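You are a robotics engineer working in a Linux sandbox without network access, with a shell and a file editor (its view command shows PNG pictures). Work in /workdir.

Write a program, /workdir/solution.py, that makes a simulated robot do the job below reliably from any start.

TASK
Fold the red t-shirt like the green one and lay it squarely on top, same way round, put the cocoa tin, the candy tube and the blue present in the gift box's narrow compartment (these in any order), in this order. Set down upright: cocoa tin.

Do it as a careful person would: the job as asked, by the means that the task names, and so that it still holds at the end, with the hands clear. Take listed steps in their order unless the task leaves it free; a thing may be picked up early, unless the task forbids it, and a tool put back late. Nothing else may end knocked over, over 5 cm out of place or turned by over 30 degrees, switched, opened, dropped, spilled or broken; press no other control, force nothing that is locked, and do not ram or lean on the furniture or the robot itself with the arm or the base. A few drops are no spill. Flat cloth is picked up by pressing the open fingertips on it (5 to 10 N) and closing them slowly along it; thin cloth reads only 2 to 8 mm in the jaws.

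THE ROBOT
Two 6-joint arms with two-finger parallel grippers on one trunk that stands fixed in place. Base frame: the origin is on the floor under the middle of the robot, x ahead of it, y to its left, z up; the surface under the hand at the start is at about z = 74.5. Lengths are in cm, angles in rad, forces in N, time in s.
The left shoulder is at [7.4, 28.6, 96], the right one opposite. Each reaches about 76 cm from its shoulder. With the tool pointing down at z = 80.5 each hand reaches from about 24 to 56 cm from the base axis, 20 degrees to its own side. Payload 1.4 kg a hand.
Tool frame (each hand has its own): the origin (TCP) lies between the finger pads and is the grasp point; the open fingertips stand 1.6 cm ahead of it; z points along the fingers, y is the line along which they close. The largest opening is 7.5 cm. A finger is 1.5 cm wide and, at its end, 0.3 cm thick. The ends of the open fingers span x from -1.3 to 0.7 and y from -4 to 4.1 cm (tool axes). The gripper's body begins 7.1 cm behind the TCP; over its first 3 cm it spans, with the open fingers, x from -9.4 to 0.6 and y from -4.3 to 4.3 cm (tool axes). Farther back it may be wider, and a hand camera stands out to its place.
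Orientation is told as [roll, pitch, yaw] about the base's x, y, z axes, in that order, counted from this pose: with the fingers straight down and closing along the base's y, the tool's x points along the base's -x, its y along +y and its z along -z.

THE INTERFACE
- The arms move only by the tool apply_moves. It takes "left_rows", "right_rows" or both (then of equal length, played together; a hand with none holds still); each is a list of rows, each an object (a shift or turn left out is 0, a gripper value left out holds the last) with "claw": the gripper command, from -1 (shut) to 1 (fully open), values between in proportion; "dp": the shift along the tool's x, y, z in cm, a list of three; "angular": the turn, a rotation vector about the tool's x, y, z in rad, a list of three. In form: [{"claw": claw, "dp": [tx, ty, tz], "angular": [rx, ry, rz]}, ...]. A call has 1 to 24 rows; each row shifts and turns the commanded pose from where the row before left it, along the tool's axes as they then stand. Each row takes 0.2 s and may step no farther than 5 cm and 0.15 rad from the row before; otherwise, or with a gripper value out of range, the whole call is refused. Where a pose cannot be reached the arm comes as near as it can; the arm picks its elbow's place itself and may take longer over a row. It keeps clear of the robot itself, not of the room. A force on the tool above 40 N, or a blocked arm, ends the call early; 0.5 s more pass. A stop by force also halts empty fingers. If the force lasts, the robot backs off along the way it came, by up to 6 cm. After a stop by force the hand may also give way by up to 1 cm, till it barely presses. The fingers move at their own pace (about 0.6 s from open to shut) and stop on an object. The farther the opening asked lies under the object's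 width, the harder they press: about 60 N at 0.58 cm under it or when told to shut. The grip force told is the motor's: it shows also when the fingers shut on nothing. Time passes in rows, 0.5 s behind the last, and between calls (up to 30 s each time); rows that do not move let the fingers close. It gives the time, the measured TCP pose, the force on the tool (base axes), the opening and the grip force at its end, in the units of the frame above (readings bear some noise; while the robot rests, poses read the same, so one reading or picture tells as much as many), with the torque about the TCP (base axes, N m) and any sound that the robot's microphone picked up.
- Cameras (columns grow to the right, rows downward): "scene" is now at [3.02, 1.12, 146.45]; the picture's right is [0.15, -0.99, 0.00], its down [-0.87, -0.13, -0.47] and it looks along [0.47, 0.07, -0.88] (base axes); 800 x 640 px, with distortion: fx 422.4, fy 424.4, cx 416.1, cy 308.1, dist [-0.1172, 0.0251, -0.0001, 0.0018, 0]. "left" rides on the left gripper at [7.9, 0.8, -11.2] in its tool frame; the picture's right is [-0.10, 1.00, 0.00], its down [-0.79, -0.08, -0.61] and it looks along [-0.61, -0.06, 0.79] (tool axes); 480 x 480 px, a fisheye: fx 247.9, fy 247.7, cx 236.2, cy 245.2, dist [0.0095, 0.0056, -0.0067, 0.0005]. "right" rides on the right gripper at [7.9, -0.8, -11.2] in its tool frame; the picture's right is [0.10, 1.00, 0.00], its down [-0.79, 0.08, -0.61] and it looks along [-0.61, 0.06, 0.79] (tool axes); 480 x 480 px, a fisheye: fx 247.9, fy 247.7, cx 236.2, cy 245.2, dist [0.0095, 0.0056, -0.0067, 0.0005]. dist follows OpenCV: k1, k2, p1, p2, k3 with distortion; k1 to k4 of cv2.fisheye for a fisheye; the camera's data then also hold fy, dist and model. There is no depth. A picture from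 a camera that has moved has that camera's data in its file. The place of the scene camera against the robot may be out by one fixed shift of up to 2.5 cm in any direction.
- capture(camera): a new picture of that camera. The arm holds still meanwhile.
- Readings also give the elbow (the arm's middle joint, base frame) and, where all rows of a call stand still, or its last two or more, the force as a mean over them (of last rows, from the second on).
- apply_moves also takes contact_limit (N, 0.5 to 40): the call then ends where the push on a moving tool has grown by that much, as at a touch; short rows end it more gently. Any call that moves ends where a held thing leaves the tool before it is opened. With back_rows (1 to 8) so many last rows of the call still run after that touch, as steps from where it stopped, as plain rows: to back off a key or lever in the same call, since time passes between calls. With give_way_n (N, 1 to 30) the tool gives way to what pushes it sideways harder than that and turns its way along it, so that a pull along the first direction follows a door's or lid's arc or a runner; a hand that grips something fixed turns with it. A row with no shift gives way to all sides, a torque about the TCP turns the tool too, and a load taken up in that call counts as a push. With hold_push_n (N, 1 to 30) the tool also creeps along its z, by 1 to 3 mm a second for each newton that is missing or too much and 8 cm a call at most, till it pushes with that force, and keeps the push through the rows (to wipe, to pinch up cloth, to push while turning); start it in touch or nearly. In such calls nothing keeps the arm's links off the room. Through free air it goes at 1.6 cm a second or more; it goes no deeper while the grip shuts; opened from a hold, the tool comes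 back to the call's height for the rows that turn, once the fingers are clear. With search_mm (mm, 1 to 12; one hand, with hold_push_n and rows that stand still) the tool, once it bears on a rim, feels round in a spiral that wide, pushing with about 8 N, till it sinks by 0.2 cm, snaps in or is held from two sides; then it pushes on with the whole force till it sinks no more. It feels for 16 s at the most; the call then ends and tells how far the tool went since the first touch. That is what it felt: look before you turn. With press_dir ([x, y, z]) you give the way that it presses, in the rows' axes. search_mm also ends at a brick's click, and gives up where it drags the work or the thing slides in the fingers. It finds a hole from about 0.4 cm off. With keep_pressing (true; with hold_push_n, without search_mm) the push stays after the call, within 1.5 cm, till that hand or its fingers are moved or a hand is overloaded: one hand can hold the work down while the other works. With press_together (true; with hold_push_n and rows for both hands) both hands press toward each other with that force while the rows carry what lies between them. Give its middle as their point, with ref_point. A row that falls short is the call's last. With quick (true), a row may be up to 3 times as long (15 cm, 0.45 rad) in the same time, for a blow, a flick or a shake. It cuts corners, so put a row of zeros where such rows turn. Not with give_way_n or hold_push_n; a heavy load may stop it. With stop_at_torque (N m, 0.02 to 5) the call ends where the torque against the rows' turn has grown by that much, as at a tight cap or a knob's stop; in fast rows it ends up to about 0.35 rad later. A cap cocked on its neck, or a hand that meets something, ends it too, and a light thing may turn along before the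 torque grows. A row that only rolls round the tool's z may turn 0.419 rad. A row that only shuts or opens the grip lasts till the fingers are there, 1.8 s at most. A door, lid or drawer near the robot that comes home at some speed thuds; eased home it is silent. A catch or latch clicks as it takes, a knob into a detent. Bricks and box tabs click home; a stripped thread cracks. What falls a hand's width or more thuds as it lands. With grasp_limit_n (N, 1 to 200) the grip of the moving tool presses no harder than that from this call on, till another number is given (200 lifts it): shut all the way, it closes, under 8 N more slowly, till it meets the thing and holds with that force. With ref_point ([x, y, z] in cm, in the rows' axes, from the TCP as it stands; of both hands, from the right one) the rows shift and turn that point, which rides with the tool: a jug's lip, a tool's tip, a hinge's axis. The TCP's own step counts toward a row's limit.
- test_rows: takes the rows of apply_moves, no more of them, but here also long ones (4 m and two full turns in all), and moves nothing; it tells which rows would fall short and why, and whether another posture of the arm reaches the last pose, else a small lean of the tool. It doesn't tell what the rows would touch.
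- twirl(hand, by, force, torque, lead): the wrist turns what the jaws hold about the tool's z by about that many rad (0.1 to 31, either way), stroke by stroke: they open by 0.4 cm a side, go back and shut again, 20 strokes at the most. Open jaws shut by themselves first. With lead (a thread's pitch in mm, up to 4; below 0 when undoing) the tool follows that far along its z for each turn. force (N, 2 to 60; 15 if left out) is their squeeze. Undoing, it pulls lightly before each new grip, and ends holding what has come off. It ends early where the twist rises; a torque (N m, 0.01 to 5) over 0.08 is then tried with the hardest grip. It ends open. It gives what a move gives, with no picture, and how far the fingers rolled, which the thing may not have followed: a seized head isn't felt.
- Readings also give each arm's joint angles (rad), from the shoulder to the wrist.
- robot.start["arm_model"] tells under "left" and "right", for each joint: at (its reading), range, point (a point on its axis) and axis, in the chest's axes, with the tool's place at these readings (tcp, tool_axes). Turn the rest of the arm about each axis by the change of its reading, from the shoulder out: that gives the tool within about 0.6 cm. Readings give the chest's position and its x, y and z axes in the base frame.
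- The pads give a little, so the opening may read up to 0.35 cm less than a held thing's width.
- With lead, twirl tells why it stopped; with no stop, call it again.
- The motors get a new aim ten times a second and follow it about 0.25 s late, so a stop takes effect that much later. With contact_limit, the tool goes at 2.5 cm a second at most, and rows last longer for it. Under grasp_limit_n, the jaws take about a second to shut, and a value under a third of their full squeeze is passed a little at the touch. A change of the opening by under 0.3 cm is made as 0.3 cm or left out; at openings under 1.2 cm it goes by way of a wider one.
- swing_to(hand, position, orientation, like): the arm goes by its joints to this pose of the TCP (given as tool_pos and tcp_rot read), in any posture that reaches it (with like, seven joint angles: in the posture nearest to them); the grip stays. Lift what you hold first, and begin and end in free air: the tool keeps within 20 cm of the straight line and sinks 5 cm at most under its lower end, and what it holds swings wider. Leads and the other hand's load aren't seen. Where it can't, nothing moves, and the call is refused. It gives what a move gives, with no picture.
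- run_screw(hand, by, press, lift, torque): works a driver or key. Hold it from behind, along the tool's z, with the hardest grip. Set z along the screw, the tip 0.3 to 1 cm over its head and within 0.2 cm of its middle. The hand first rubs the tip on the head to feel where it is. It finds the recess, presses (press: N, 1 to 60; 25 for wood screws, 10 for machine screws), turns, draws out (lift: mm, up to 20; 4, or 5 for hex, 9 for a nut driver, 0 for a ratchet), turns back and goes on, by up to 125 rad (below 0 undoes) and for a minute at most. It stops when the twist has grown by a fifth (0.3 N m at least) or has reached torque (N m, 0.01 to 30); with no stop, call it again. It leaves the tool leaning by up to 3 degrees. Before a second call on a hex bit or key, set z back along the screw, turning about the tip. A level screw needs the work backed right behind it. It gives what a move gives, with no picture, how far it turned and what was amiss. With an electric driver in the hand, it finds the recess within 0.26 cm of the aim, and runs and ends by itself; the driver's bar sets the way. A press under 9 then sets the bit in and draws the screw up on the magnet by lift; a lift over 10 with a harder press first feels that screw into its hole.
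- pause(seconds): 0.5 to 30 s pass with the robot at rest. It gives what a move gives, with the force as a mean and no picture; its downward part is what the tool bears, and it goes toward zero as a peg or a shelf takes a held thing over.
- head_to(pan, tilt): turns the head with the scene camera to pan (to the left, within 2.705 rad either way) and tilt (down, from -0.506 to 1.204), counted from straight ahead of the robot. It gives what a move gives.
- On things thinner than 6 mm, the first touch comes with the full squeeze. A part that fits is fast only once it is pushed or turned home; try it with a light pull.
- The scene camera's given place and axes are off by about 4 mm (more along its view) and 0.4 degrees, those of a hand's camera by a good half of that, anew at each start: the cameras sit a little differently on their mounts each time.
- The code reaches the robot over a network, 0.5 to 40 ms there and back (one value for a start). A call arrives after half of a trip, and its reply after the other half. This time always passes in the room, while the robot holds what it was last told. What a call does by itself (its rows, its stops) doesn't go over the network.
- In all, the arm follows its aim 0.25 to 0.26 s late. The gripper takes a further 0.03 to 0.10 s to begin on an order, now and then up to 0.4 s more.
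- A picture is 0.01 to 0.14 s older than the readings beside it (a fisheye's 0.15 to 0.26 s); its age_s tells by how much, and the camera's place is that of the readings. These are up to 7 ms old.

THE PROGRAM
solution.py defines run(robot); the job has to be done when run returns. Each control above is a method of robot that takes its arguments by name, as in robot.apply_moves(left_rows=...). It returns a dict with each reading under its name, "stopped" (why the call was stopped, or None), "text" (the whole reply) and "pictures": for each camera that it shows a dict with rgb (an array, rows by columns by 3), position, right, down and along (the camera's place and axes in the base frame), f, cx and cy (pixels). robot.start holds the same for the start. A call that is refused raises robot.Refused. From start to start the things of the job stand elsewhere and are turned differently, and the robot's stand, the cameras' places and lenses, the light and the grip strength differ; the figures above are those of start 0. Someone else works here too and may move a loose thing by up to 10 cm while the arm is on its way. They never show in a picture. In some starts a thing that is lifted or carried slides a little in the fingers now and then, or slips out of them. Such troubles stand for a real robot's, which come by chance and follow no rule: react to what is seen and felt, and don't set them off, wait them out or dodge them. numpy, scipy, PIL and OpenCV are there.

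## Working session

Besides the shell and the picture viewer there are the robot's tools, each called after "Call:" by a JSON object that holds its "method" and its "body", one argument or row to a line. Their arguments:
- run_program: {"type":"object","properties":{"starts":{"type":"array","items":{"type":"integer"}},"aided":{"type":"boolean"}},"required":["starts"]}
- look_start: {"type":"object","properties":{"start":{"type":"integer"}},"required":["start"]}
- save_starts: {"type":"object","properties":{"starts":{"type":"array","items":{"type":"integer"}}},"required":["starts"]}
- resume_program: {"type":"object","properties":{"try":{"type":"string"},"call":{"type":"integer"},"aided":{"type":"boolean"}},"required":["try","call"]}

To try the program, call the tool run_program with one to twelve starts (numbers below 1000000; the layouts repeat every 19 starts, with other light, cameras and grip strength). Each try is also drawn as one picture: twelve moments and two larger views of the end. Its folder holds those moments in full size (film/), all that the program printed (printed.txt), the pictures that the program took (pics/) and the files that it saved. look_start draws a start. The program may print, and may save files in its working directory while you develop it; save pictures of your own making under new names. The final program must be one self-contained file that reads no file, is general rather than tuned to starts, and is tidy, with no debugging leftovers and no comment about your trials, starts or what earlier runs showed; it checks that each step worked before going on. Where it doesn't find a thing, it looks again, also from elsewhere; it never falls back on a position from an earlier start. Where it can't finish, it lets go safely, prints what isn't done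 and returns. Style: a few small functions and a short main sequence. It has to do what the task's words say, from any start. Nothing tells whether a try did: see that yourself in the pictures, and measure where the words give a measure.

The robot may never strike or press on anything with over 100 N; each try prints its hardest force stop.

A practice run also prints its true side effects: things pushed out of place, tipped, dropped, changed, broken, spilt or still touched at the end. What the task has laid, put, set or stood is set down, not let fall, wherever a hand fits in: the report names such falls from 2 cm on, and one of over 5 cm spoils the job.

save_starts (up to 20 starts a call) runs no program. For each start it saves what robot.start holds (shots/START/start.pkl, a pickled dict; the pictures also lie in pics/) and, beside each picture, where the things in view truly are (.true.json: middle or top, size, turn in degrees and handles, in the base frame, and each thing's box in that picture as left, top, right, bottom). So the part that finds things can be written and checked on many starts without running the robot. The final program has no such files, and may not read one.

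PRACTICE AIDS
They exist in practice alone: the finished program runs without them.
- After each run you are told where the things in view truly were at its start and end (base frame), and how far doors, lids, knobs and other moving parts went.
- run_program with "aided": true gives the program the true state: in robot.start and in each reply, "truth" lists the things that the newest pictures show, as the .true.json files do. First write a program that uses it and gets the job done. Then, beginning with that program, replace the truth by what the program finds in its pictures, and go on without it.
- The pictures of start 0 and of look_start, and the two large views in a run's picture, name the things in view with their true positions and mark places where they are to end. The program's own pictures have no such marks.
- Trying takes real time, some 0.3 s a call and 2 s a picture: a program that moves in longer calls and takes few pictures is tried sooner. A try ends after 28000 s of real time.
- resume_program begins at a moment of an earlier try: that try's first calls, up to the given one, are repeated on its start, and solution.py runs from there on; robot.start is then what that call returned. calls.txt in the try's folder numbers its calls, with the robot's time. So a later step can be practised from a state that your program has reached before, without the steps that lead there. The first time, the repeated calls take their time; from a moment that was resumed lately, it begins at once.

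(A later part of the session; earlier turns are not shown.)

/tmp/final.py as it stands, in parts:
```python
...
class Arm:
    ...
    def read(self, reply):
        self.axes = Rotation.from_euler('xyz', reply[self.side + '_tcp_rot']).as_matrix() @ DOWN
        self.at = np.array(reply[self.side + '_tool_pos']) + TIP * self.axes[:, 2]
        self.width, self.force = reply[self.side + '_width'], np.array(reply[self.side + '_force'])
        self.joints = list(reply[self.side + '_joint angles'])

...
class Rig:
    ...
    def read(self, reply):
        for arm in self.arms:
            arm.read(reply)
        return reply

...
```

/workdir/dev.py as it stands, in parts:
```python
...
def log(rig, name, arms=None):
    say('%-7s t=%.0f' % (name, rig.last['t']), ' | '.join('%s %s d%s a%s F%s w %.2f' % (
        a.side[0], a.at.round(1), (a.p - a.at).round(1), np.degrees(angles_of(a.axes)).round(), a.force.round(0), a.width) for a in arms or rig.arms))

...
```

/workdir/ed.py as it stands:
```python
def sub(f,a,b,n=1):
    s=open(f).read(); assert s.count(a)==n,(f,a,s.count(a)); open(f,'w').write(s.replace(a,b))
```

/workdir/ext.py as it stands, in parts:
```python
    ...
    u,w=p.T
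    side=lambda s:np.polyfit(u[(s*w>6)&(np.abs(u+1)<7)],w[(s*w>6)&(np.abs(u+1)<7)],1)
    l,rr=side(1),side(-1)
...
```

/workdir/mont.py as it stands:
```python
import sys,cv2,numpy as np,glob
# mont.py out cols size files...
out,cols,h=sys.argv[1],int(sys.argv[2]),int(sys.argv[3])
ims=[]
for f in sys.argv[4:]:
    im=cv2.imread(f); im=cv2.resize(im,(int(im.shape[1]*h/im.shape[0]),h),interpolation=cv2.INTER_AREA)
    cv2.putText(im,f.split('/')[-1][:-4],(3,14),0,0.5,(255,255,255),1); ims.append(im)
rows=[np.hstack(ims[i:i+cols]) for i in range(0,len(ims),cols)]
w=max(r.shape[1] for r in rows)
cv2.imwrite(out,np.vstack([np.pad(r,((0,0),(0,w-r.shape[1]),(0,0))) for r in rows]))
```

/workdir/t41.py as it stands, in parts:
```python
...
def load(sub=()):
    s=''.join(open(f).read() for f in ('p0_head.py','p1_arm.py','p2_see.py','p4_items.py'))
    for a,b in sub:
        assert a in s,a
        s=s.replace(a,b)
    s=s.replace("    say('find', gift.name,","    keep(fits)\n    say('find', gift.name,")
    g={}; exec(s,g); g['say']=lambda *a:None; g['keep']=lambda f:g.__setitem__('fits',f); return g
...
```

View /workdir/v/f.png

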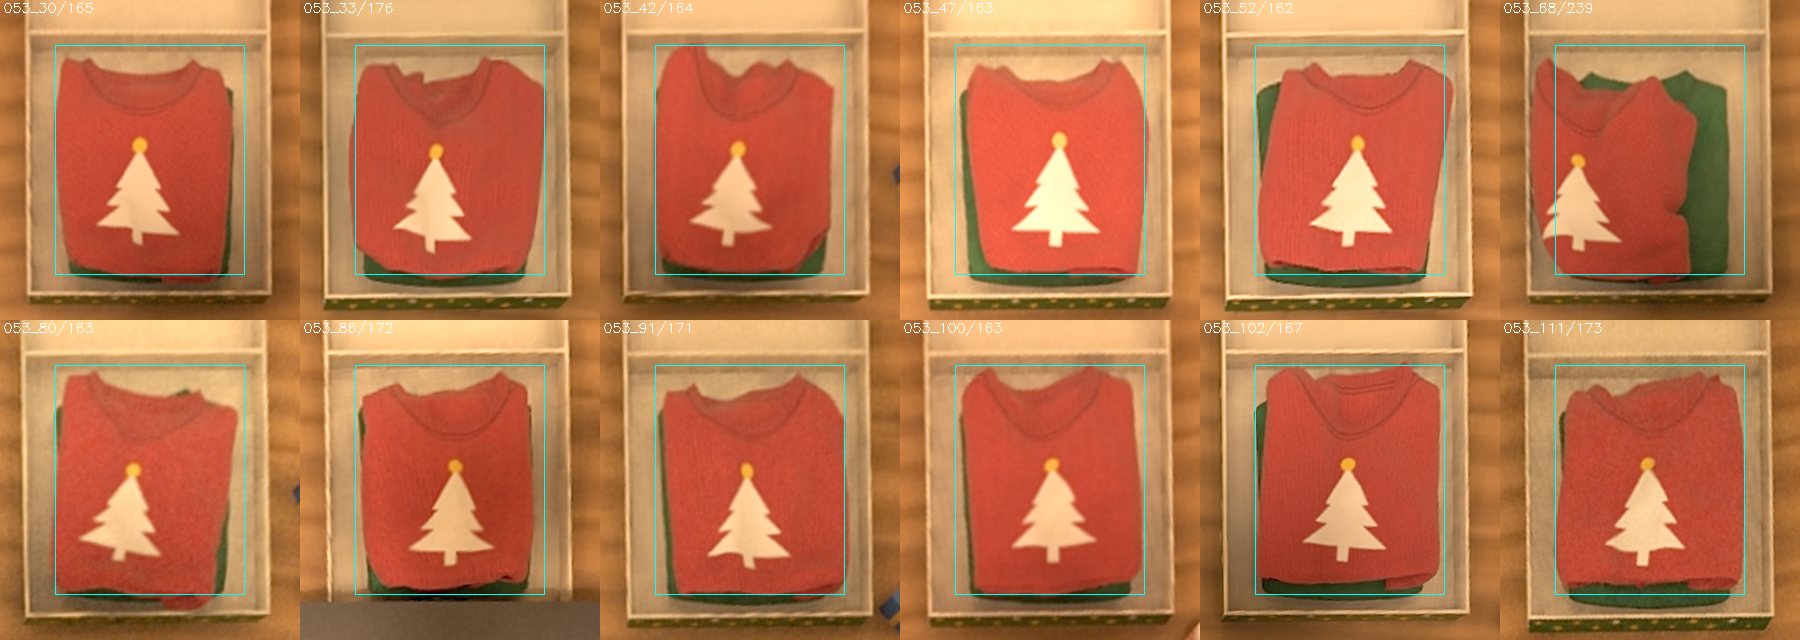

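```bash
cd /workdir && sed -n 1,125p runs/053_start68/log.txt | cut -c1-230; ls runs/053_start68/pics | tr '\n' ' '
```

```text
true (24.8 35.8 -5°) (43.2 -11.0 -7°) (38.3 -10.5 -7°)
place (39.2 -10.2 -6°) 1.0
box [ 43.98 -10.67  -0.11] 0.81
place (25.6 36.8 -5°) 0.86
survey -42.25 [ 0.   0.  -1.3]
place (25.0 36.2 -5°) 1.0
place (38.6 -10.1 -6°) 1.0
box [ 43.36 -10.43  -0.11] 0.81
short 2.3
slid    t=14 l [60.6 33.9 74.8] d[-1.  -0.6 -2.7] a[-4. 20. -0.] F[-7.  0.  6.] w 4.99
place (27.8 35.8 -4°) 1.0
place (38.6 -10.1 -6°) 1.0
box [ 43.31 -10.41  -0.11] 0.79
short -0.7
fix left [0.2 1.  0. ] [ 0.  0. -3.] 1.0 393
fix right [ 1.2 -3.4 -0.2] [-1.  1. -2.] 1.0 242
down    t=35 l [28.7 49.7 74.7] d[-0.6 -0.8 -1.6] a[86.  1. -3.] F[-2.  1. 10.] w 3.20 | r [25.7 24.9 75.9] d[-1.5 -3.2 -5.1] a[86. 26. -4.] F[ 1.  2. 11.] w 3.25
   off [array([-0. ,  0.1]), array([-0.1,  0.5])]
shut    t=37 l [29.5 49.5 74.8] d[-0.  -0.7 -1.6] a[86.  1. -3.] F[-5. -0. 13.] w 0.24 | r [26.7 24.8 76. ] d[-1.  -3.2 -5.2] a[86. 26. -4.] F[-2. -5. 10.] w 0.29
   off [array([-0.8,  0. ]), array([-0.7,  0.5])]
   widths [0.24, 0.29]
aim (7.7 31.9 0°)
fix left [-0.   1.6 -0.1] [ -2.  -2. -11.] 0.87 329
fix right [-2.7 -3.6 -0.9] [ 0.  0. -2.] 0.92 366
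upper (9.4 28.4 8°)
there   t=52 l [45.1 46.1 76.4] d[-0.  -0.1 -1.1] a[97.  0. 11.] F[-2.  0.  1.] w 0.24 | r [49.  21.7 77.7] d[-1.6 -2.4 -4.2] a[ 95.  38. -40.] F[2. 3. 6.] w 0.27
LAPSE [('right', "row 1 (row 1: the arm can't take that pose from this posture; short by 0.0 cm and 0.122 rad)")]
wiped   t=58 l [48.9 46.9 75.2] d[-0.4 -0.5 -0.8] a[97.  1.  9.] F[-5. -2.  0.] w 2.03 | r [52.3 23.4 78.5] d[-1.5 -3.6 -7.6] a[ 87.  49. -47.] F[-6. -4.  8.] w 1.94
reset   t=64 l [22.4 50.5 97.7] d[-0.4 -0.5  0.3] a[50.  1.  1.] F[2. 2. 3.] w 2.03 | r [ 29.7 -30.7 111.1] d[-0.7 -0.3 -0.1] a[ 3. 34.  1.] F[-1. -0. -3.] w 1.95
place (12.5 25.6 14°) 0.79
place (12.5 25.6 14°) 0.79
place (38.6 -10.1 -6°) 1.0
box [ 43.33 -10.47  -0.12] 0.82
TRUE  corners [[34.7, 23.6], [24.6, 19.2], [24.2, -20.5], [34.2, -25.4]] own [[37.2, -17.7], [40.1, 12.1], [34.7, 23.6], [34.2, -25.4]] neck [42.8 -0.6] top 77.3
fix left [ 0.7  0.3 -0.1] [-0. -2. -3.] 0.98 207
down    t=76 l [47.2  9.7 74.6] d[-0.9  0.4 -2.5] a[-16.   1.   2.] F[-2.  0.  7.] w 3.23
   off [array([ 0.1, -0.1])]
shut    t=78 l [47.5 10.6 74.6] d[-0.9  0.8 -2.5] a[-16.   1.   4.] F[ 4. -2. 10.] w 0.22
   off [array([-0. , -0.7])]
   widths [0.22]
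drag 10.5
place (13.7 16.8 14°) 1.0
place (14.0 16.6 15°) 1.0
more 5.6
half    t=87 l [42.6 27.5 78. ] d[ 0.3 -0.1  0. ] a[24. -1. -9.] F[ 2. -0.  0.] w 0.22
there   t=91 l [41.5 33.  77. ] d[-0.3 -0.5 -0.5] a[ 29.   1. -39.] F[0. 0. 1.] w 0.22
expect (15.0 15.5 14°)
place (13.8 16.7 15°) 1.0
place (14.0 16.6 15°) 1.0
place (38.6 -10.1 -6°) 1.0
box [ 43.34 -10.42  -0.11] 0.81
TRUE  corners [[34.2, 24.5], [24.2, 19.7], [21.1, -5.6], [44.0, -5.8]] own [[37.8, -2.6], [41.3, 12.7], [34.2, 24.5], [33.4, 9.8]] neck [42.5 -0.8] top 79.7
near 21.0 edge v -6.0..-5.9
fix left [0.7 0.4 0.1] [ 0. -4. -1.] 0.98 254
fix left [0.8 0.2 0.2] [ 1.  1. -2.] 1.0 329
down    t=113 l [50.5 20.7 75.2] d[-1.1  0.5 -3.2] a[15.  3.  6.] F[ 2. -2.  9.] w 5.82
   off [array([0.2, 0. ])]
shut    t=116 l [50.1 22.4 75.3] d[-1.4  1.4 -3.4] a[15.  3.  5.] F[ 4. -3. 13.] w 0.78
   off [array([ 0.6, -1.1])]
   widths [0.75]
fix right [ 0.2 -1.7 -0.2] [-3.  1. -0.] 1.0 338
corner 21.6 1.4
down    t=134 r [37.7 23.8 76.8] d[-2.8 -4.5 -7.8] a[27. 42.  8.] F[-4. -6. 13.] w 5.74
   off [array([0.6, 1.3])]
shut    t=137 r [37.3 25.6 76.8] d[-3.  -3.8 -7.8] a[27. 42.  6.] F[-3. -7. 13.] w 0.29
   off [array([0.9, 0.5])]
   widths [0.27]
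RETRY pinch
down    t=146 r [36.9 23.7 76.8] d[-2.2 -4.2 -6.5] a[27. 42.  7.] F[-2. -3. 10.] w 5.55
   off [array([-0.1,  0.8])]
shut    t=148 r [36.3 25.4 76.8] d[-2.2 -3.3 -6.5] a[28. 41.  6.] F[-3. -6. 10.] w 0.16
   off [array([ 0. , -0.3])]
   widths [0.16]
RETRY pinch
down    t=158 r [37.  24.2 76.8] d[-1.9 -4.1 -6.7] a[27. 42.  7.] F[-3. -4. 10.] w 5.60
   off [array([0.1, 0.8])]
shut    t=161 r [36.7 26.1 76.9] d[-2.3 -3.5 -6.8] a[28. 41.  6.] F[-3. -7. 10.] w 0.30
   off [array([ 0.6, -0. ])]
   widths [0.3]
RETRY pinch
RETRY   t=163 l [49.7 22.5 77.4] d[-0.1 -0.2 -0.4] a[ 13.  -0. -51.] F[-1.  0.  1.] w 0.70 | r [36.8 25.4 78.9] d[-0.2  0.5  1.2] a[27. 41.  5.] F[-2. -4. -1.] w 0.30
the fingers missed the cloth
expect (15.0 15.5 14°)
place (13.6 19.2 8°) 1.0
place (13.6 19.2 8°) 1.0
place (38.6 -10.1 -6°) 1.0
box [ 43.32 -10.41  -0.12] 0.8
TRUE  corners [[34.2, 24.6], [24.4, 19.6], [22.0, 0.3], [43.4, -4.6]] own [[37.4, -1.9], [41.6, 12.8], [34.2, 24.6], [33.8, 10.5]] neck [42.3 -0.8] top 80.2
near 22.2 edge v -1.4..-4.3
fix left [0.5 0.3 0.3] [ 1. -4. -1.] 0.99 264
fix left [1.1 0.1 0. ] [ 1.  1. -2.] 0.96 360
down    t=185 l [50.  20.9 75. ] d[-0.8  0.6 -2.6] a[8. 1. 5.] F[-1. -1.  6.] w 5.81
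   off [array([ 0.5, -0.1])]
shut    t=188 l [49.7 22.4 75.1] d[-0.9  1.7 -2.7] a[8. 1. 5.] F[ 3. -4. 11.] w 0.93
   off [array([ 0.6, -1.4])]
   widths [0.9]
fix right [ 0.2 -1.8 -0.2] [-3.  1. -0.] 1.0 330
corner 22.9 5.3
down    t=208 r [38.1 26.5 77.1] d[ -2.8  -4.5 -10.5] a[31. 43. 17.] F[ -9. -12.  23.] w 5.49
   off [array([0.1, 0.2])]
LAPSE stopped in row 3 (right hand): the force on the tool passed its limit at 40 N (the readings are from after the stop); the commanded pose is now the measured one
shut    t=213 r [38.8 29.  77. ] d[ -3.9  -4.5 -10.5] a[31. 45. 19.] F[-3. -8. 15.] w 0.70
   off [array([ 1.2, -0. ])]
   widths [0.67]
hang    t=222 l [ 42.4  -3.1 105. ] d[1.2 0.4 0.6] a[ -1.   1. -44.] F[-7.  3. -3.] w 0.88 | r [ 31.8   1.3 104.2] d[-0.7 -0.3 -0. ] a[ 6. 41.  3.] F[4. 3. 2.] w 0.67
mid     t=226 l [ 41.  -14.3  90.5] d[ 1.9 -0.2  0.6] a[ -2.  -3. -39.] F[-7.  2. -0.] w 0.86 | r [ 30.2 -12.9  91. ] d[-0.1 -0.1 -1.3] a[ 5. 42.  4.] F[4. 3. 1.] w 0.67
fix right [-0.9  0.4 -0.5] [-2. -3.  1.] 0.92 211
off -1.2 tilt 0.0
TRUE MID g(38.3 -10.5 -7°) corners [[-2.7, 8.9], [-10.1, 3.9], [-11.0, -7.1], [10.3, -4.0]] own [[4.1, -3.9], [3.5, -0.6], [-1.8, 8.0], [-2.3, -0.3]] neck [ 7.8 -4.2] top 93.1
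hang    t=232 l [ 42.7  -3.6 103.7] d[0.9 0.9 2.4] a[ -0.  -1. -43.] F[ 1. -2.  1.] w 0.86 | r [ 31.8   0.3 103.8] d[-0.7  0.6 -0.1] a[ 5. 42.  3.] F[ 1. -5. -3.] w 0.67
mid     t=235 l [ 41.1 -14.3  90.6] d[ 1.8 -0.2  1. ] a[ -2.  -3. -39.] F[-8.  4. -2.] w 0.86 | r [ 30.2 -13.   90.6] d[-0.1  0.  -1.4] a[ 5. 42.  4.] F[4. 3. 0.] w 0.67
fix right [-0.9  0.4 -0.2] [-2. -2.  1.] 0.88 209
off -1.4 tilt 0.5
TRUE MID g(38.3 -10.5 -7°) corners [[-2.4, 8.3], [-9.8, 3.1], [-11.0, -7.1], [10.4, -4.0]] own [[4.2, -3.8], [4.6, -0.3], [-1.3, 7.5], [-0.5, 0.0]] neck [ 8.1 -4.6] top 93.2
hang    t=242 l [ 42.6  -3.8 103.7] d[1.  1.1 3. ] a[  1.  -2. -44.] F[-0. -1. -1.] w 0.86 | r [ 31.6   0.2 103.6] d[-0.6  0.8 -0.4] a[ 6. 43.  3.] F[ 1. -4. -3.] w 0.67
mid     t=246 l [ 41.  -14.1  90.9] d[ 1.8 -0.3  1.2] a[ -2.  -3. -39.] F[-7.  4. -2.] w 0.86 | r [ 30.3 -13.   90.1] d[-0.1  0.  -1.5] a[ 5. 42.  4.] F[3. 4. 1.] w 0.67
fix right [-1.   0.3  0.2] [-1. -1.  1.] 0.9 212
off -0.3 tilt 1.1
TRUE MID g(38.3 -10.5 -7°) corners [[-7.2, 3.6], [-10.9, -7.1], [9.0, -6.1], [0.5, 6.8]] own [[4.2, -3.6], [6.3, -1.2], [0.5, 6.8], [0.9, -0.9]] neck [ 8.3 -5. ] top 93.5
LAID    t=256 l [42.5 -6.4 79.6] d[ 0.9  0.4 -0.2] a[ -9. -10. -43.] F[-6.  1.  1.] w 0.86 | r [31.2 -5.1 80.3] d[-0.5  0.1 -1.2] a[ 16.  23. -17.] F[ 0. -2.  0.] w 0.66
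TRUE LAID corners [[-9.5, 4.8], [-10.1, -5.3], [8.6, -4.3], [10.1, 4.9]] own [[4.5, 4.1], [5.9, -0.2], [0.5, 7.1], [0.4, -0.5]] neck [7.8 0.4] top 82.8
open    t=258 l [43.3 -6.  79.6] d[ 0.1 -0.1  1. ] a[-12.  -7. -44.] F[1. 0. 0.] w 3.57 | r [29.9 -6.4 80.9] d[0.8 1.4 0.4] a[ 18.  18. -19.] F[-0. -0. -2.] w 3.55
TRUE OPEN g(38.3 -10.5 -7°) corners [[-9.6, 5.0], [-10.2, -5.7], [8.7, -5.0], [10.3, 6.1]] own [[4.6, 4.4], [6.0, -0.3], [0.5, 7.1], [0.4, -0.6]] neck [8.  0.4] top 83.4
off     t=259 l [43.  -3.1 79. ] d[ 0.7 -0.1  2.3] a[ -8.  -9. -44.] F[ 6. -2. -2.] w 3.57 | r [30.7 -3.2 82.9] d[ 0.3  1.  -0.8] a[ 19.  20. -17.] F[-1. -3.  0.] w 3.55
TRUE OFF g(38.2 -10.1 -6°) corners [[-9.6, 5.1], [-10.2, -5.6], [7.2, -5.4], [9.8, 8.3]] own [[4.5, 5.4], [6.0, -0.2], [0.5, 7.1], [0.4, -0.4]] neck [7.9 1.6] top 83.4
000_left.json 000_left.png 000_right.json 000_right.png 000_scene.json 000_scene.png 005_scene.json 005_scene.png 007_scene.json 007_scene.png 015_scene.json 015_scene.png 020_left.json 020_left.png 022_right.json 022_right.png 036_left.json 036_left.png 038_right.json 038_right.png 052_scene.json 052_scene.png 056_left.json 056_left.png 071_scene.json 071_scene.png 080_scene.json 080_scene.png 084_left.json 084_left.png 087_left.json 087_left.png 102_right.json 102_right.png 105_right.json 105_right.png 138_scene.json 138_scene.png 141_left.json 141_left.png 144_left.json 144_left.png 157_right.json 157_right.png 160_right.json 160_right.png 177_right.json 177_right.png 182_right.json 182_right.png 188_right.json 188_right.png 202_scene.json 202_scene.png 239_scene.json 239_scene.png 
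```

```bash
cd /workdir && ls runs/053_start30/pics | tr '\n' ' '; grep -E "^(corner|down|shut|   off|   widths|near|off )" runs/053_start30/log.txt | tail -16 | cut -c1-200; python mont.py v/a.png 4 450 runs/053_start68/pics/080_scene.png runs/053_start68/pics/105_right.png runs/053_start68/pics/138_scene.png runs/053_start68/pics/160_right.png
```

```text
000_left.json 000_left.png 000_right.json 000_right.png 000_scene.json 000_scene.png 005_scene.json 005_scene.png 007_scene.json 007_scene.png 012_left.json 012_left.png 014_right.json 014_right.png 028_left.json 028_left.png 030_right.json 030_right.png 044_scene.json 044_scene.png 048_left.json 048_left.png 063_scene.json 063_scene.png 071_scene.json 071_scene.png 075_left.json 075_left.png 078_left.json 078_left.png 093_right.json 093_right.png 096_right.json 096_right.png 112_right.json 112_right.png 126_scene.json 126_scene.png 165_scene.json 165_scene.png    off [array([-0.3, -0.9])]
   widths [0.22]
near 19.8 edge v -6.0..-6.6
down    t=102 l [52.7 18.3 75. ] d[-1.4  0.6 -2.6] a[11.  9.  5.] F[ 0. -0.  6.] w 5.81
   off [array([ 0.3, -0. ])]
shut    t=105 l [52.6 19.9 75. ] d[-1.8  1.6 -2.6] a[11.  9.  5.] F[ 4. -4. 10.] w 0.79
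   off [array([ 0.7, -1.2])]
   widths [0.7]
corner 20.2 0.2
down    t=123 r [38.2 20.4 76.7] d[-2.1 -3.6 -5.5] a[24. 35.  8.] F[-2. -3.  9.] w 5.53
   off [array([0.1, 0.4])]
shut    t=126 r [37.7 22.  76.7] d[-2.1 -2.6 -5.6] a[23. 34.  8.] F[-5. -7.  8.] w 0.65
   off [array([ 0.1, -0.8])]
   widths [0.63]
off -0.5 tilt 0.0
off     t=152 l [44.8 -3.3 79.9] d[ 0.5 -0.3  1.7] a[ -7.  -6. -41.] F[ 6. -1. -0.] w 3.56 | r [30.7 -2.3 82.2] d[-0.3 -0.1 -0.4] a[ 14.  23. -18.] F[-1. -4.  0.] w 3.62
```

View /workdir/v/a.png

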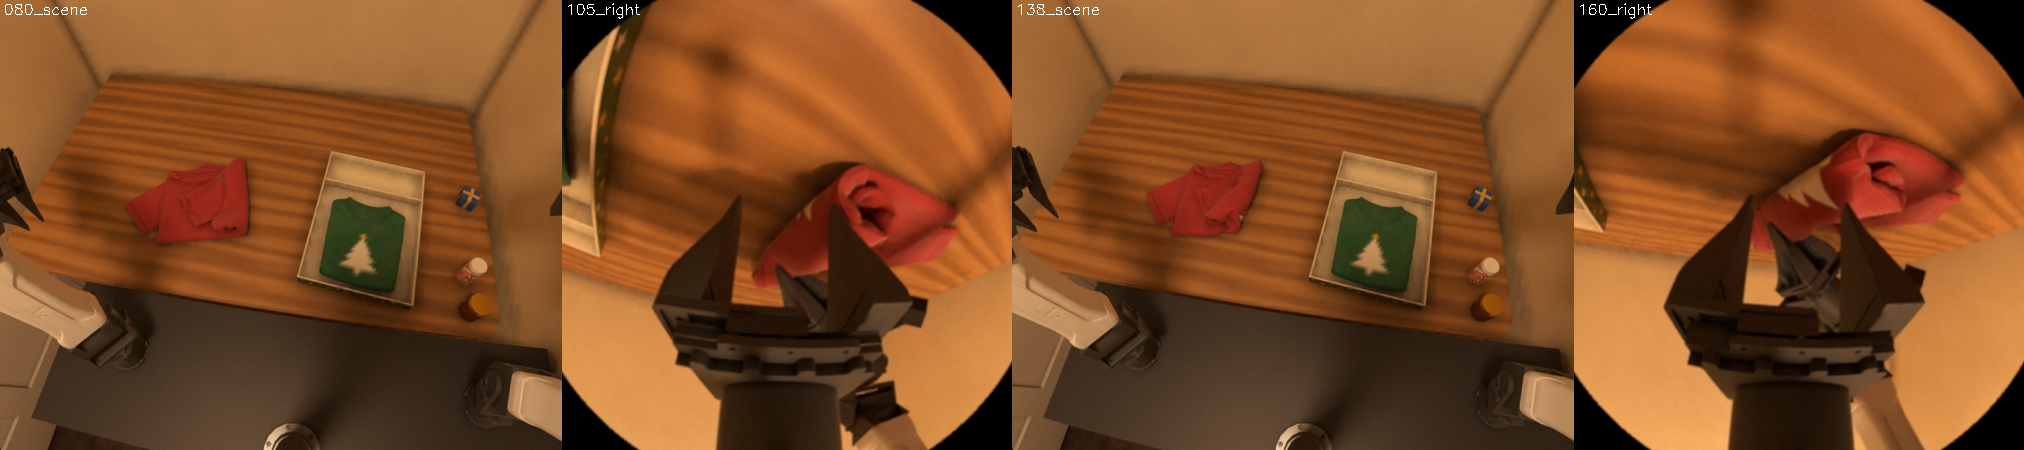

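```bash
cd /workdir && cat > t61.py <<'E'
import sys,glob,re,json,numpy as np
rows=[]
for r in sys.argv[1:]:
  for d in sorted(glob.glob(f'runs/{r}_*'),key=lambda d:int(d.split('start')[1])):
    n=int(d.split('start')[1]); L=open(d+'/log.txt').read().splitlines()
    i=[k for k,l in enumerate(L) if l.startswith('near ')][0]
    up=[l for l in L[:i] if l.startswith('place')][-2]; up=[float(x) for x in re.findall(r'-?[\d.]+',up)[:3]]
    en=float(re.search(r'edge v (\S+)\.\.',L[i])[1]); near=float(L[i].split()[1])
    k=[k for k,l in enumerate(L) if l.startswith('corner')][0]
    cu,cv=map(float,L[k].split()[1:])
    k=[j for j in range(k,len(L)) if L[j].startswith('down')][0]
    p=np.array(re.search(r' \w \[(.*?)\]',L[k])[1].split(),float); a=np.array(re.search(r'a\[(.*?)\]',L[k])[1].split(),float)
    dn=np.array(re.search(r'\[([^\[\]]*)\]\)',L[k+1])[1].split(','),float)
    k=[j for j in range(k,len(L)) if L[j].startswith('shut')][0]
    sh=np.array(re.search(r'\[([^\[\]]*)\]\)',L[k+1])[1].split(','),float); q=np.array(re.search(r' \w \[(.*?)\]',L[k])[1].split(),float)
    w=float(L[k].split()[-1]); off=[float(l.split()[1]) for l in L if re.match(r'off \S+ tilt',l)][0]
    y=np.radians(up[2]); vs=(q[:2]-up[:2])@[-np.sin(y),np.cos(y)]-en
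    drag=[float(l.split()[1]) for l in L if l.startswith('drag')][0]
    rows.append([int(r),n,n%19,up[2],drag,np.hypot(p[0]-6,p[1]+30),a[1],cv-en,cu-near,dn[1],sh[1],vs,w,off])
A=np.array(rows); print('  run     n   lay   yaw  drag     r pitch     d    du  down  shut    vs     w  off0')
for x in A[np.argsort(A[:,5])]: print(' '.join('%5.1f'%y if k>2 and k!=12 else '%5.2f'%y if k==12 else '%5d'%y for k,y in enumerate(x)))
B=A[A[:,12]>.4]
for cols in ([7],[11],[5,11],[7,11],[7,10],[5,7,10]):
    X=np.c_[B[:,cols],np.ones(len(B))]; c=np.linalg.lstsq(X,B[:,13],rcond=None)[0]; print(cols,c.round(2),(B[:,13]-X@c).std().round(2),B[:,13].std().round(2))
E
python t61.py 052 053
```

```text
  run     n   lay   yaw  drag     r pitch     d    du  down  shut    vs     w  off0
   52    35    16   3.0   9.1  49.1  20.0   0.0  -0.1   0.3  -1.0   2.4  0.70   2.0
   53   102     7   2.0  11.3  49.9  22.0  -0.1   0.2   0.4  -0.8   2.3  0.70   0.5
   53   111    16   7.0   8.9  50.5  24.0   0.1   0.9   0.6  -0.4   3.2  0.74   1.8
   53   100     5   8.0  10.9  51.5  23.0   1.4  -0.2   0.5  -1.2   3.0  0.63   0.4
   53    86    10   4.0  12.0  54.2  23.0   1.4  -1.2   0.4  -0.5   3.9  0.68  -0.7
   52    29    10   2.0  11.1  54.3  17.0   4.4   0.2   0.1  -1.1   5.2  0.68  -1.9
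   52    42     4   7.0  10.2  54.8  31.0   4.3  -0.7   0.7   0.1   6.5  0.74  -1.6
   53    42     4  12.0  10.0  55.3  32.0   3.6   0.4   0.6  -0.1   5.7  0.67  -0.5
   53    52    14  15.0  11.0  55.5  27.0   3.0   1.3   0.5  -0.5   4.7  0.71   0.6
   52    23     4  11.0  10.8  55.6  25.0   2.3   0.6   0.4  -0.3   4.7  0.72  -0.7
   52    52    14  19.0  11.2  55.9  24.0   1.4   2.2   0.0  -1.3   3.1  0.70   2.6
   53    80     4  11.0  12.0  56.1  37.0   3.3   0.0   0.9   0.0   5.4  0.78  -0.2
   53    91    15  10.0  12.0  57.0  24.0   1.9   0.2   0.8  -0.2   4.5  0.76  -1.9
   52    71    14  18.0  11.7  57.4  38.0   1.9   1.4   0.7  -0.2   4.2  0.70  -1.8
   52    28     9  11.0  10.9  57.5  28.0   3.5   0.1   0.0  -1.4   4.1  0.85   0.3
   52    33    14  11.0  12.0  57.8  32.0   2.8   1.3   0.4  -1.4   3.7  0.69   0.9
   53    33    14  15.0  12.0  58.4  40.0   5.0   1.5   1.1   0.3   6.9  0.69  -1.8
   53    47     9   5.0  11.7  59.0  38.0   4.7  -0.8   0.6  -0.5   5.9  0.57   0.1
   52    47     9   5.0  11.7  59.1  37.0   4.8  -0.5   0.4  -0.8   5.8  0.67  -0.4
   53    30    11  11.0  11.8  59.8  35.0   6.2   0.4   0.4  -0.8   6.8  0.65  -0.5
   52    30    11  10.0  12.0  59.9  35.0   5.8   0.6   0.4  -0.9   6.3  0.50   1.1
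   52    68    11  12.0  11.3  60.3  38.0   6.0   0.5   0.5  -0.9   6.7  0.64   0.6
   52    49    11  13.0   9.6  61.4  37.0   4.4   2.4   0.9   0.1   6.5  0.68  -1.4
   53    68    11  15.0  10.5  62.4  42.0   7.4   0.6   1.3   0.5   8.7  0.29  -1.2
[7] [-0.24  0.65] 1.18 1.27
[11] [-0.46  2.13] 1.08 1.27
[5, 11] [ 0.07 -0.59 -1.32] 1.07 1.27
[7, 11] [ 0.68 -1.29  4.02] 0.98 1.27
[7, 10] [-0.19 -1.43 -0.36] 0.95 1.27
[5, 7, 10] [-0.01 -0.18 -1.43  0.25] 0.95 1.27
```

```bash
cd /workdir && python - <<'E'
from ed import sub
sub('ext.py',"side=lambda s:np.polyfit(u[(s*w>6)&(np.abs(u+1)<7)],w[(s*w>6)&(np.abs(u+1)<7)],1)","side=lambda s:np.polyfit(u[(s*w>min(6,(s*w).max()-2))&(np.abs(u+1)<7)],w[(s*w>min(6,(s*w).max()-2))&(np.abs(u+1)<7)],1)")
E
python ext.py -v 053 | tail -10; python reg.py 047 048 049 051 052 053 >/dev/null; python t60.py > /dev/null; python - <<'E'
import pickle,numpy as np
K,A=pickle.load(open('/workdir/v/reg2.pkl','rb'))
A=A[~((A[:,0]==53)&(A[:,1]==68))]
g=lambda k:A[:,K.index(k)]
ang=(g('Rang')+g('Lang'))/2
B=A.copy(); a=ang.copy()
for r in set(A[:,0]): B[A[:,0]==r]-=A[A[:,0]==r].mean(0); print(r,ang[A[:,0]==r].mean().round(1),ang[A[:,0]==r].std().round(1),end=' | '); a[A[:,0]==r]-=ang[A[:,0]==r].mean()
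print()
print(' '.join('%s %.2f'%(k,np.corrcoef(B[:,K.index(k)],a)[0,1]) for k in 'errL errR errLz tilt off cv cu en ef Rt lagL lagR wL wR tipu tipv Lneck'.split()))
for l in sorted(set(g('lay'))):
    m=g('lay')==l; print(int(l),m.sum(),'ang',ang[m].round(0),'mid %.1f wid %.1f errL %.1f errR %.1f'%(g('mid')[m].mean(),g('wid')[m].mean(),g('errL')[m].mean(),g('errR')[m].mean()))
E
for n in 52 80 33; do grep -E "^(near|fix|corner|off \S+ t|LAID|TRUE (LAID|GONE|END|MID))" runs/053_start$n/log.txt | tail -11 | cut -c1-220; echo; done
```

```text
  68 -12.2  10.6  -4.7  12.1  22.8  16.7  -3.9  10.0  -3.9   4.6  -2.6  16.7   8.8
  80 -12.6  11.1  -8.8   9.9  23.7  18.7  -8.0   9.3  -8.8  -5.0  -7.7  17.7   9.4
  86 -11.2  11.1  -8.5   8.9  22.3  17.4  -8.3   8.6   0.8   1.0   3.8  17.5   9.2
  91 -11.6  10.8 -10.1   8.7  22.4  18.8  -9.7   8.2   2.7   4.5   2.9  18.2   9.3
 100 -11.3  12.1  -9.3   8.8  23.4  18.2  -8.9   8.2   3.6   4.1   4.0  17.4   9.4
 102 -10.6  12.2  -9.3   9.1  22.8  18.4  -9.1   8.7   0.0  -3.9  -0.1  18.4   9.4
 111 -10.6  11.4  -9.7   9.6  22.0  19.3  -9.5   8.9   0.2  -5.6  -0.8  19.2   9.1
053   umin  umax  vmin  vmax   len   wid  Rmid  Lmid  Rang  Lang  rect rectw fill
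     -11.5  11.1  -9.0   9.5  22.6  18.5  -8.5   8.9  -2.5   0.2  -0.9  18.1   9.1
       0.6   0.7   1.5   0.9   0.6   0.9   1.5   0.7   4.1   4.6   3.9   0.8   0.2
47.0 -0.2 3.3 | 48.0 -0.6 3.1 | 49.0 -1.5 2.4 | 51.0 -0.9 3.1 | 52.0 -0.7 3.5 | 53.0 -1.3 3.9 | 
errL -0.21 errR -0.07 errLz 0.34 tilt 0.38 off -0.11 cv 0.41 cu -0.44 en 0.28 ef 0.16 Rt 0.26 lagL -0.01 lagR 0.26 wL 0.08 wR -0.05 tipu 0.06 tipv 0.18 Lneck 0.52
0 2 ang [-2. -3.] mid 0.1 wid 17.5 errL -0.4 errR -1.4
3 4 ang [-2. -3. -3.  1.] mid -0.4 wid 18.1 errL 1.0 errR -0.2
4 8 ang [ 4. -1.  5.  2. -0.  0. -1. -7.] mid 0.9 wid 18.8 errL 0.1 errR -0.1
5 2 ang [-3.  4.] mid -0.1 wid 18.4 errL -0.8 errR 0.2
6 1 ang [-3.] mid -0.1 wid 18.9 errL 0.4 errR -0.1
7 3 ang [ 1.  1. -2.] mid 0.1 wid 18.1 errL -0.3 errR 0.6
9 8 ang [ 4.  4.  0.  1. -1.  3. -2.  2.] mid -0.1 wid 18.2 errL -0.3 errR -0.9
10 3 ang [-4.  3.  1.] mid 0.8 wid 18.0 errL -0.9 errR 0.7
11 11 ang [ 3.  6.  2.  1. -2.  6. -3.  5. -1.  1.  0.] mid 0.8 wid 19.0 errL 0.2 errR -1.7
12 4 ang [-2. -5. -3. -4.] mid 0.3 wid 18.8 errL 0.9 errR -0.2
14 12 ang [-2. -4. -0. -4. -4. -1. -5. -4. -8. -5. -3. -9.] mid 0.0 wid 19.3 errL 0.9 errR -1.2
15 3 ang [ 5. -2.  4.] mid 0.3 wid 18.9 errL 1.5 errR 0.2
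16 6 ang [-3. -0. -2. -5. -1. -3.] mid -0.3 wid 19.2 errL 0.4 errR 0.7
17 3 ang [-5. -0. -0.] mid 0.0 wid 18.3 errL 0.2 errR 1.6
18 1 ang [-2.] mid -0.0 wid 19.9 errL -1.2 errR -1.1
fix left [-0.8  0.5 -0.6] [ 4. -2. -1.] 1.0 241
fix left [-0.9  0.2  0.3] [ 3.  2. -3.] 0.99 343
fix right [-0.4 -1.1 -0.4] [-3. -0.  1.] 1.0 208
corner 22.5 -4.2
fix right [-1.  -0.5  0.2] [3. 1. 1.] 0.61 204
off 0.6 tilt 0.0
TRUE MID g(50.0 -12.7 6°) corners [[11.9, -4.5], [-10.1, -0.6], [-10.1, -8.3], [11.8, -8.8]] own [[5.9, -6.0], [6.6, -3.5], [2.6, 3.0], [-1.4, -2.8]] neck [10.4 -6.6] top 97.2
LAID    t=144 l [54.4 -8.4 80.8] d[ 0.5  1.1 -1.9] a[  8.   4. -48.] F[-1.  0.  2.] w 0.75 | r [41.9 -9.5 80.5] d[-0.7 -0.8 -1.1] a[ 25.  39. -22.] F[2. 0. 2.] w 0.68
TRUE LAID corners [[11.0, 2.7], [-7.9, 5.4], [-11.2, -6.8], [8.4, -10.8]] own [[5.7, 1.7], [6.2, -3.5], [2.5, 3.0], [-0.6, -4.2]] neck [ 9.6 -2.8] top 83.1
TRUE GONE corners [[9.4, 4.9], [-8.9, 5.7], [-11.3, -7.3], [8.4, -11.0]] own [[5.9, 1.6], [6.2, -3.6], [2.6, 2.9], [-0.6, -4.3]] neck [ 8.9 -3.1] top 82.7
TRUE END g(50.0 -12.7 6°) corners [[-10.7, 8.3], [-11.0, -6.6], [8.1, -10.5], [9.5, 6.5]] own [[6.0, 2.3], [6.2, -3.0], [2.6, 2.9], [-0.4, -4.0]] neck [ 8.8 -1. ] top 80.6

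fix left [-0.1  1.   1. ] [-1. -5. -3.] 1.0 263
fix left [0.5 1.1 0.2] [-2. -1. -3.] 1.0 334
fix right [-0.4  0.2 -0. ] [-0. -1. -1.] 1.0 217
corner 20.6 -2.2
fix right [ 0.1  0.5 -0.1] [2. 1. 1.] 0.95 219
off -0.2 tilt 0.0
TRUE MID g(39.0 -14.7 6°) corners [[9.8, -2.5], [-10.2, -1.7], [-10.7, -7.7], [11.9, -5.1]] own [[7.3, -4.5], [6.5, -3.3], [-1.2, 4.8], [2.0, -2.3]] neck [ 9.8 -6.2] top 96.8
LAID    t=142 l [44.1 -9.7 79.4] d[ 0.5  0.5 -1. ] a[  2.  -7. -36.] F[-6.  2.  2.] w 0.72 | r [ 31.4 -12.1  80.1] d[-0.5 -0.7 -0.4] a[ 22.  24. -19.] F[-1. -1.  0.] w 0.72
TRUE LAID corners [[-9.5, 5.0], [-10.8, -7.2], [7.3, -10.1], [10.2, 5.1]] own [[7.3, 3.7], [6.5, -3.1], [-1.3, 4.8], [2.1, -2.8]] neck [ 9.3 -1.9] top 82.4
TRUE GONE corners [[10.1, 7.1], [-10.4, 5.1], [-10.9, -7.6], [7.3, -10.2]] own [[7.1, 4.8], [6.5, -3.2], [-1.3, 4.8], [2.1, -2.8]] neck [ 9.3 -1.6] top 82.8
TRUE END g(39.0 -14.6 6°) corners [[10.7, 7.9], [-10.7, 9.3], [-12.1, -5.9], [7.0, -9.1]] own [[7.2, 6.2], [6.7, -3.0], [-1.1, 4.9], [2.2, -2.7]] neck [9.5 0.1] top 80.5

TRUE MID g(50.0 -12.7 6°) corners [[-2.7, 4.0], [-12.8, -4.7], [7.6, -9.7], [11.7, -6.2]] own [[4.3, -7.1], [6.8, -2.6], [-1.7, 3.5], [-0.3, -3.7]] neck [ 9.4 -7.4] top 98.0
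fix right [-0.5 -0.1  0.4] [2. 3. 1.] 0.89 211
off -1.2 tilt 0.7
TRUE MID g(50.0 -12.7 6°) corners [[-11.9, -4.2], [-11.7, -7.1], [10.9, -8.1], [11.9, -6.2]] own [[4.6, -6.9], [7.8, -3.0], [1.3, 1.8], [1.2, -3.9]] neck [10.  -7.5] top 97.6
fix right [-0.7 -0.1  0.3] [2. 2. 1.] 0.86 212
off 0.4 tilt 1.2
TRUE MID g(50.0 -12.7 6°) corners [[12.1, -6.1], [-9.9, -2.6], [-10.7, -7.6], [10.8, -7.9]] own [[4.8, -6.9], [8.7, -4.5], [1.8, 2.0], [2.0, -4.0]] neck [10.2 -7.4] top 97.4
LAID    t=167 l [53.5 -8.4 80.5] d[ 0.9  1.1 -1.1] a[ 10.   3. -44.] F[ 0. -2.  2.] w 0.69 | r [41.3 -9.5 80.7] d[-0.2  0.1 -0.4] a[ 22.  44. -23.] F[ 0. -2.  0.] w 0.66
TRUE LAID corners [[8.7, 6.1], [-9.0, 5.5], [-11.3, -6.8], [8.2, -11.1]] own [[3.8, 2.6], [8.7, -4.3], [1.8, 2.0], [2.1, -2.4]] neck [ 8.7 -0.9] top 82.7
TRUE GONE corners [[8.7, 8.0], [-9.5, 6.3], [-11.3, -7.5], [8.2, -11.0]] own [[4.2, 4.1], [8.7, -4.4], [1.8, 2.0], [2.1, -2.4]] neck [ 9.1 -0.2] top 82.2
TRUE END g(50.0 -12.7 6°) corners [[9.5, 8.3], [-8.7, 9.4], [-11.4, -6.3], [8.5, -9.1]] own [[4.0, 5.3], [8.6, -4.4], [1.9, 2.2], [2.2, -2.4]] neck [8.9 1.6] top 80.4
```

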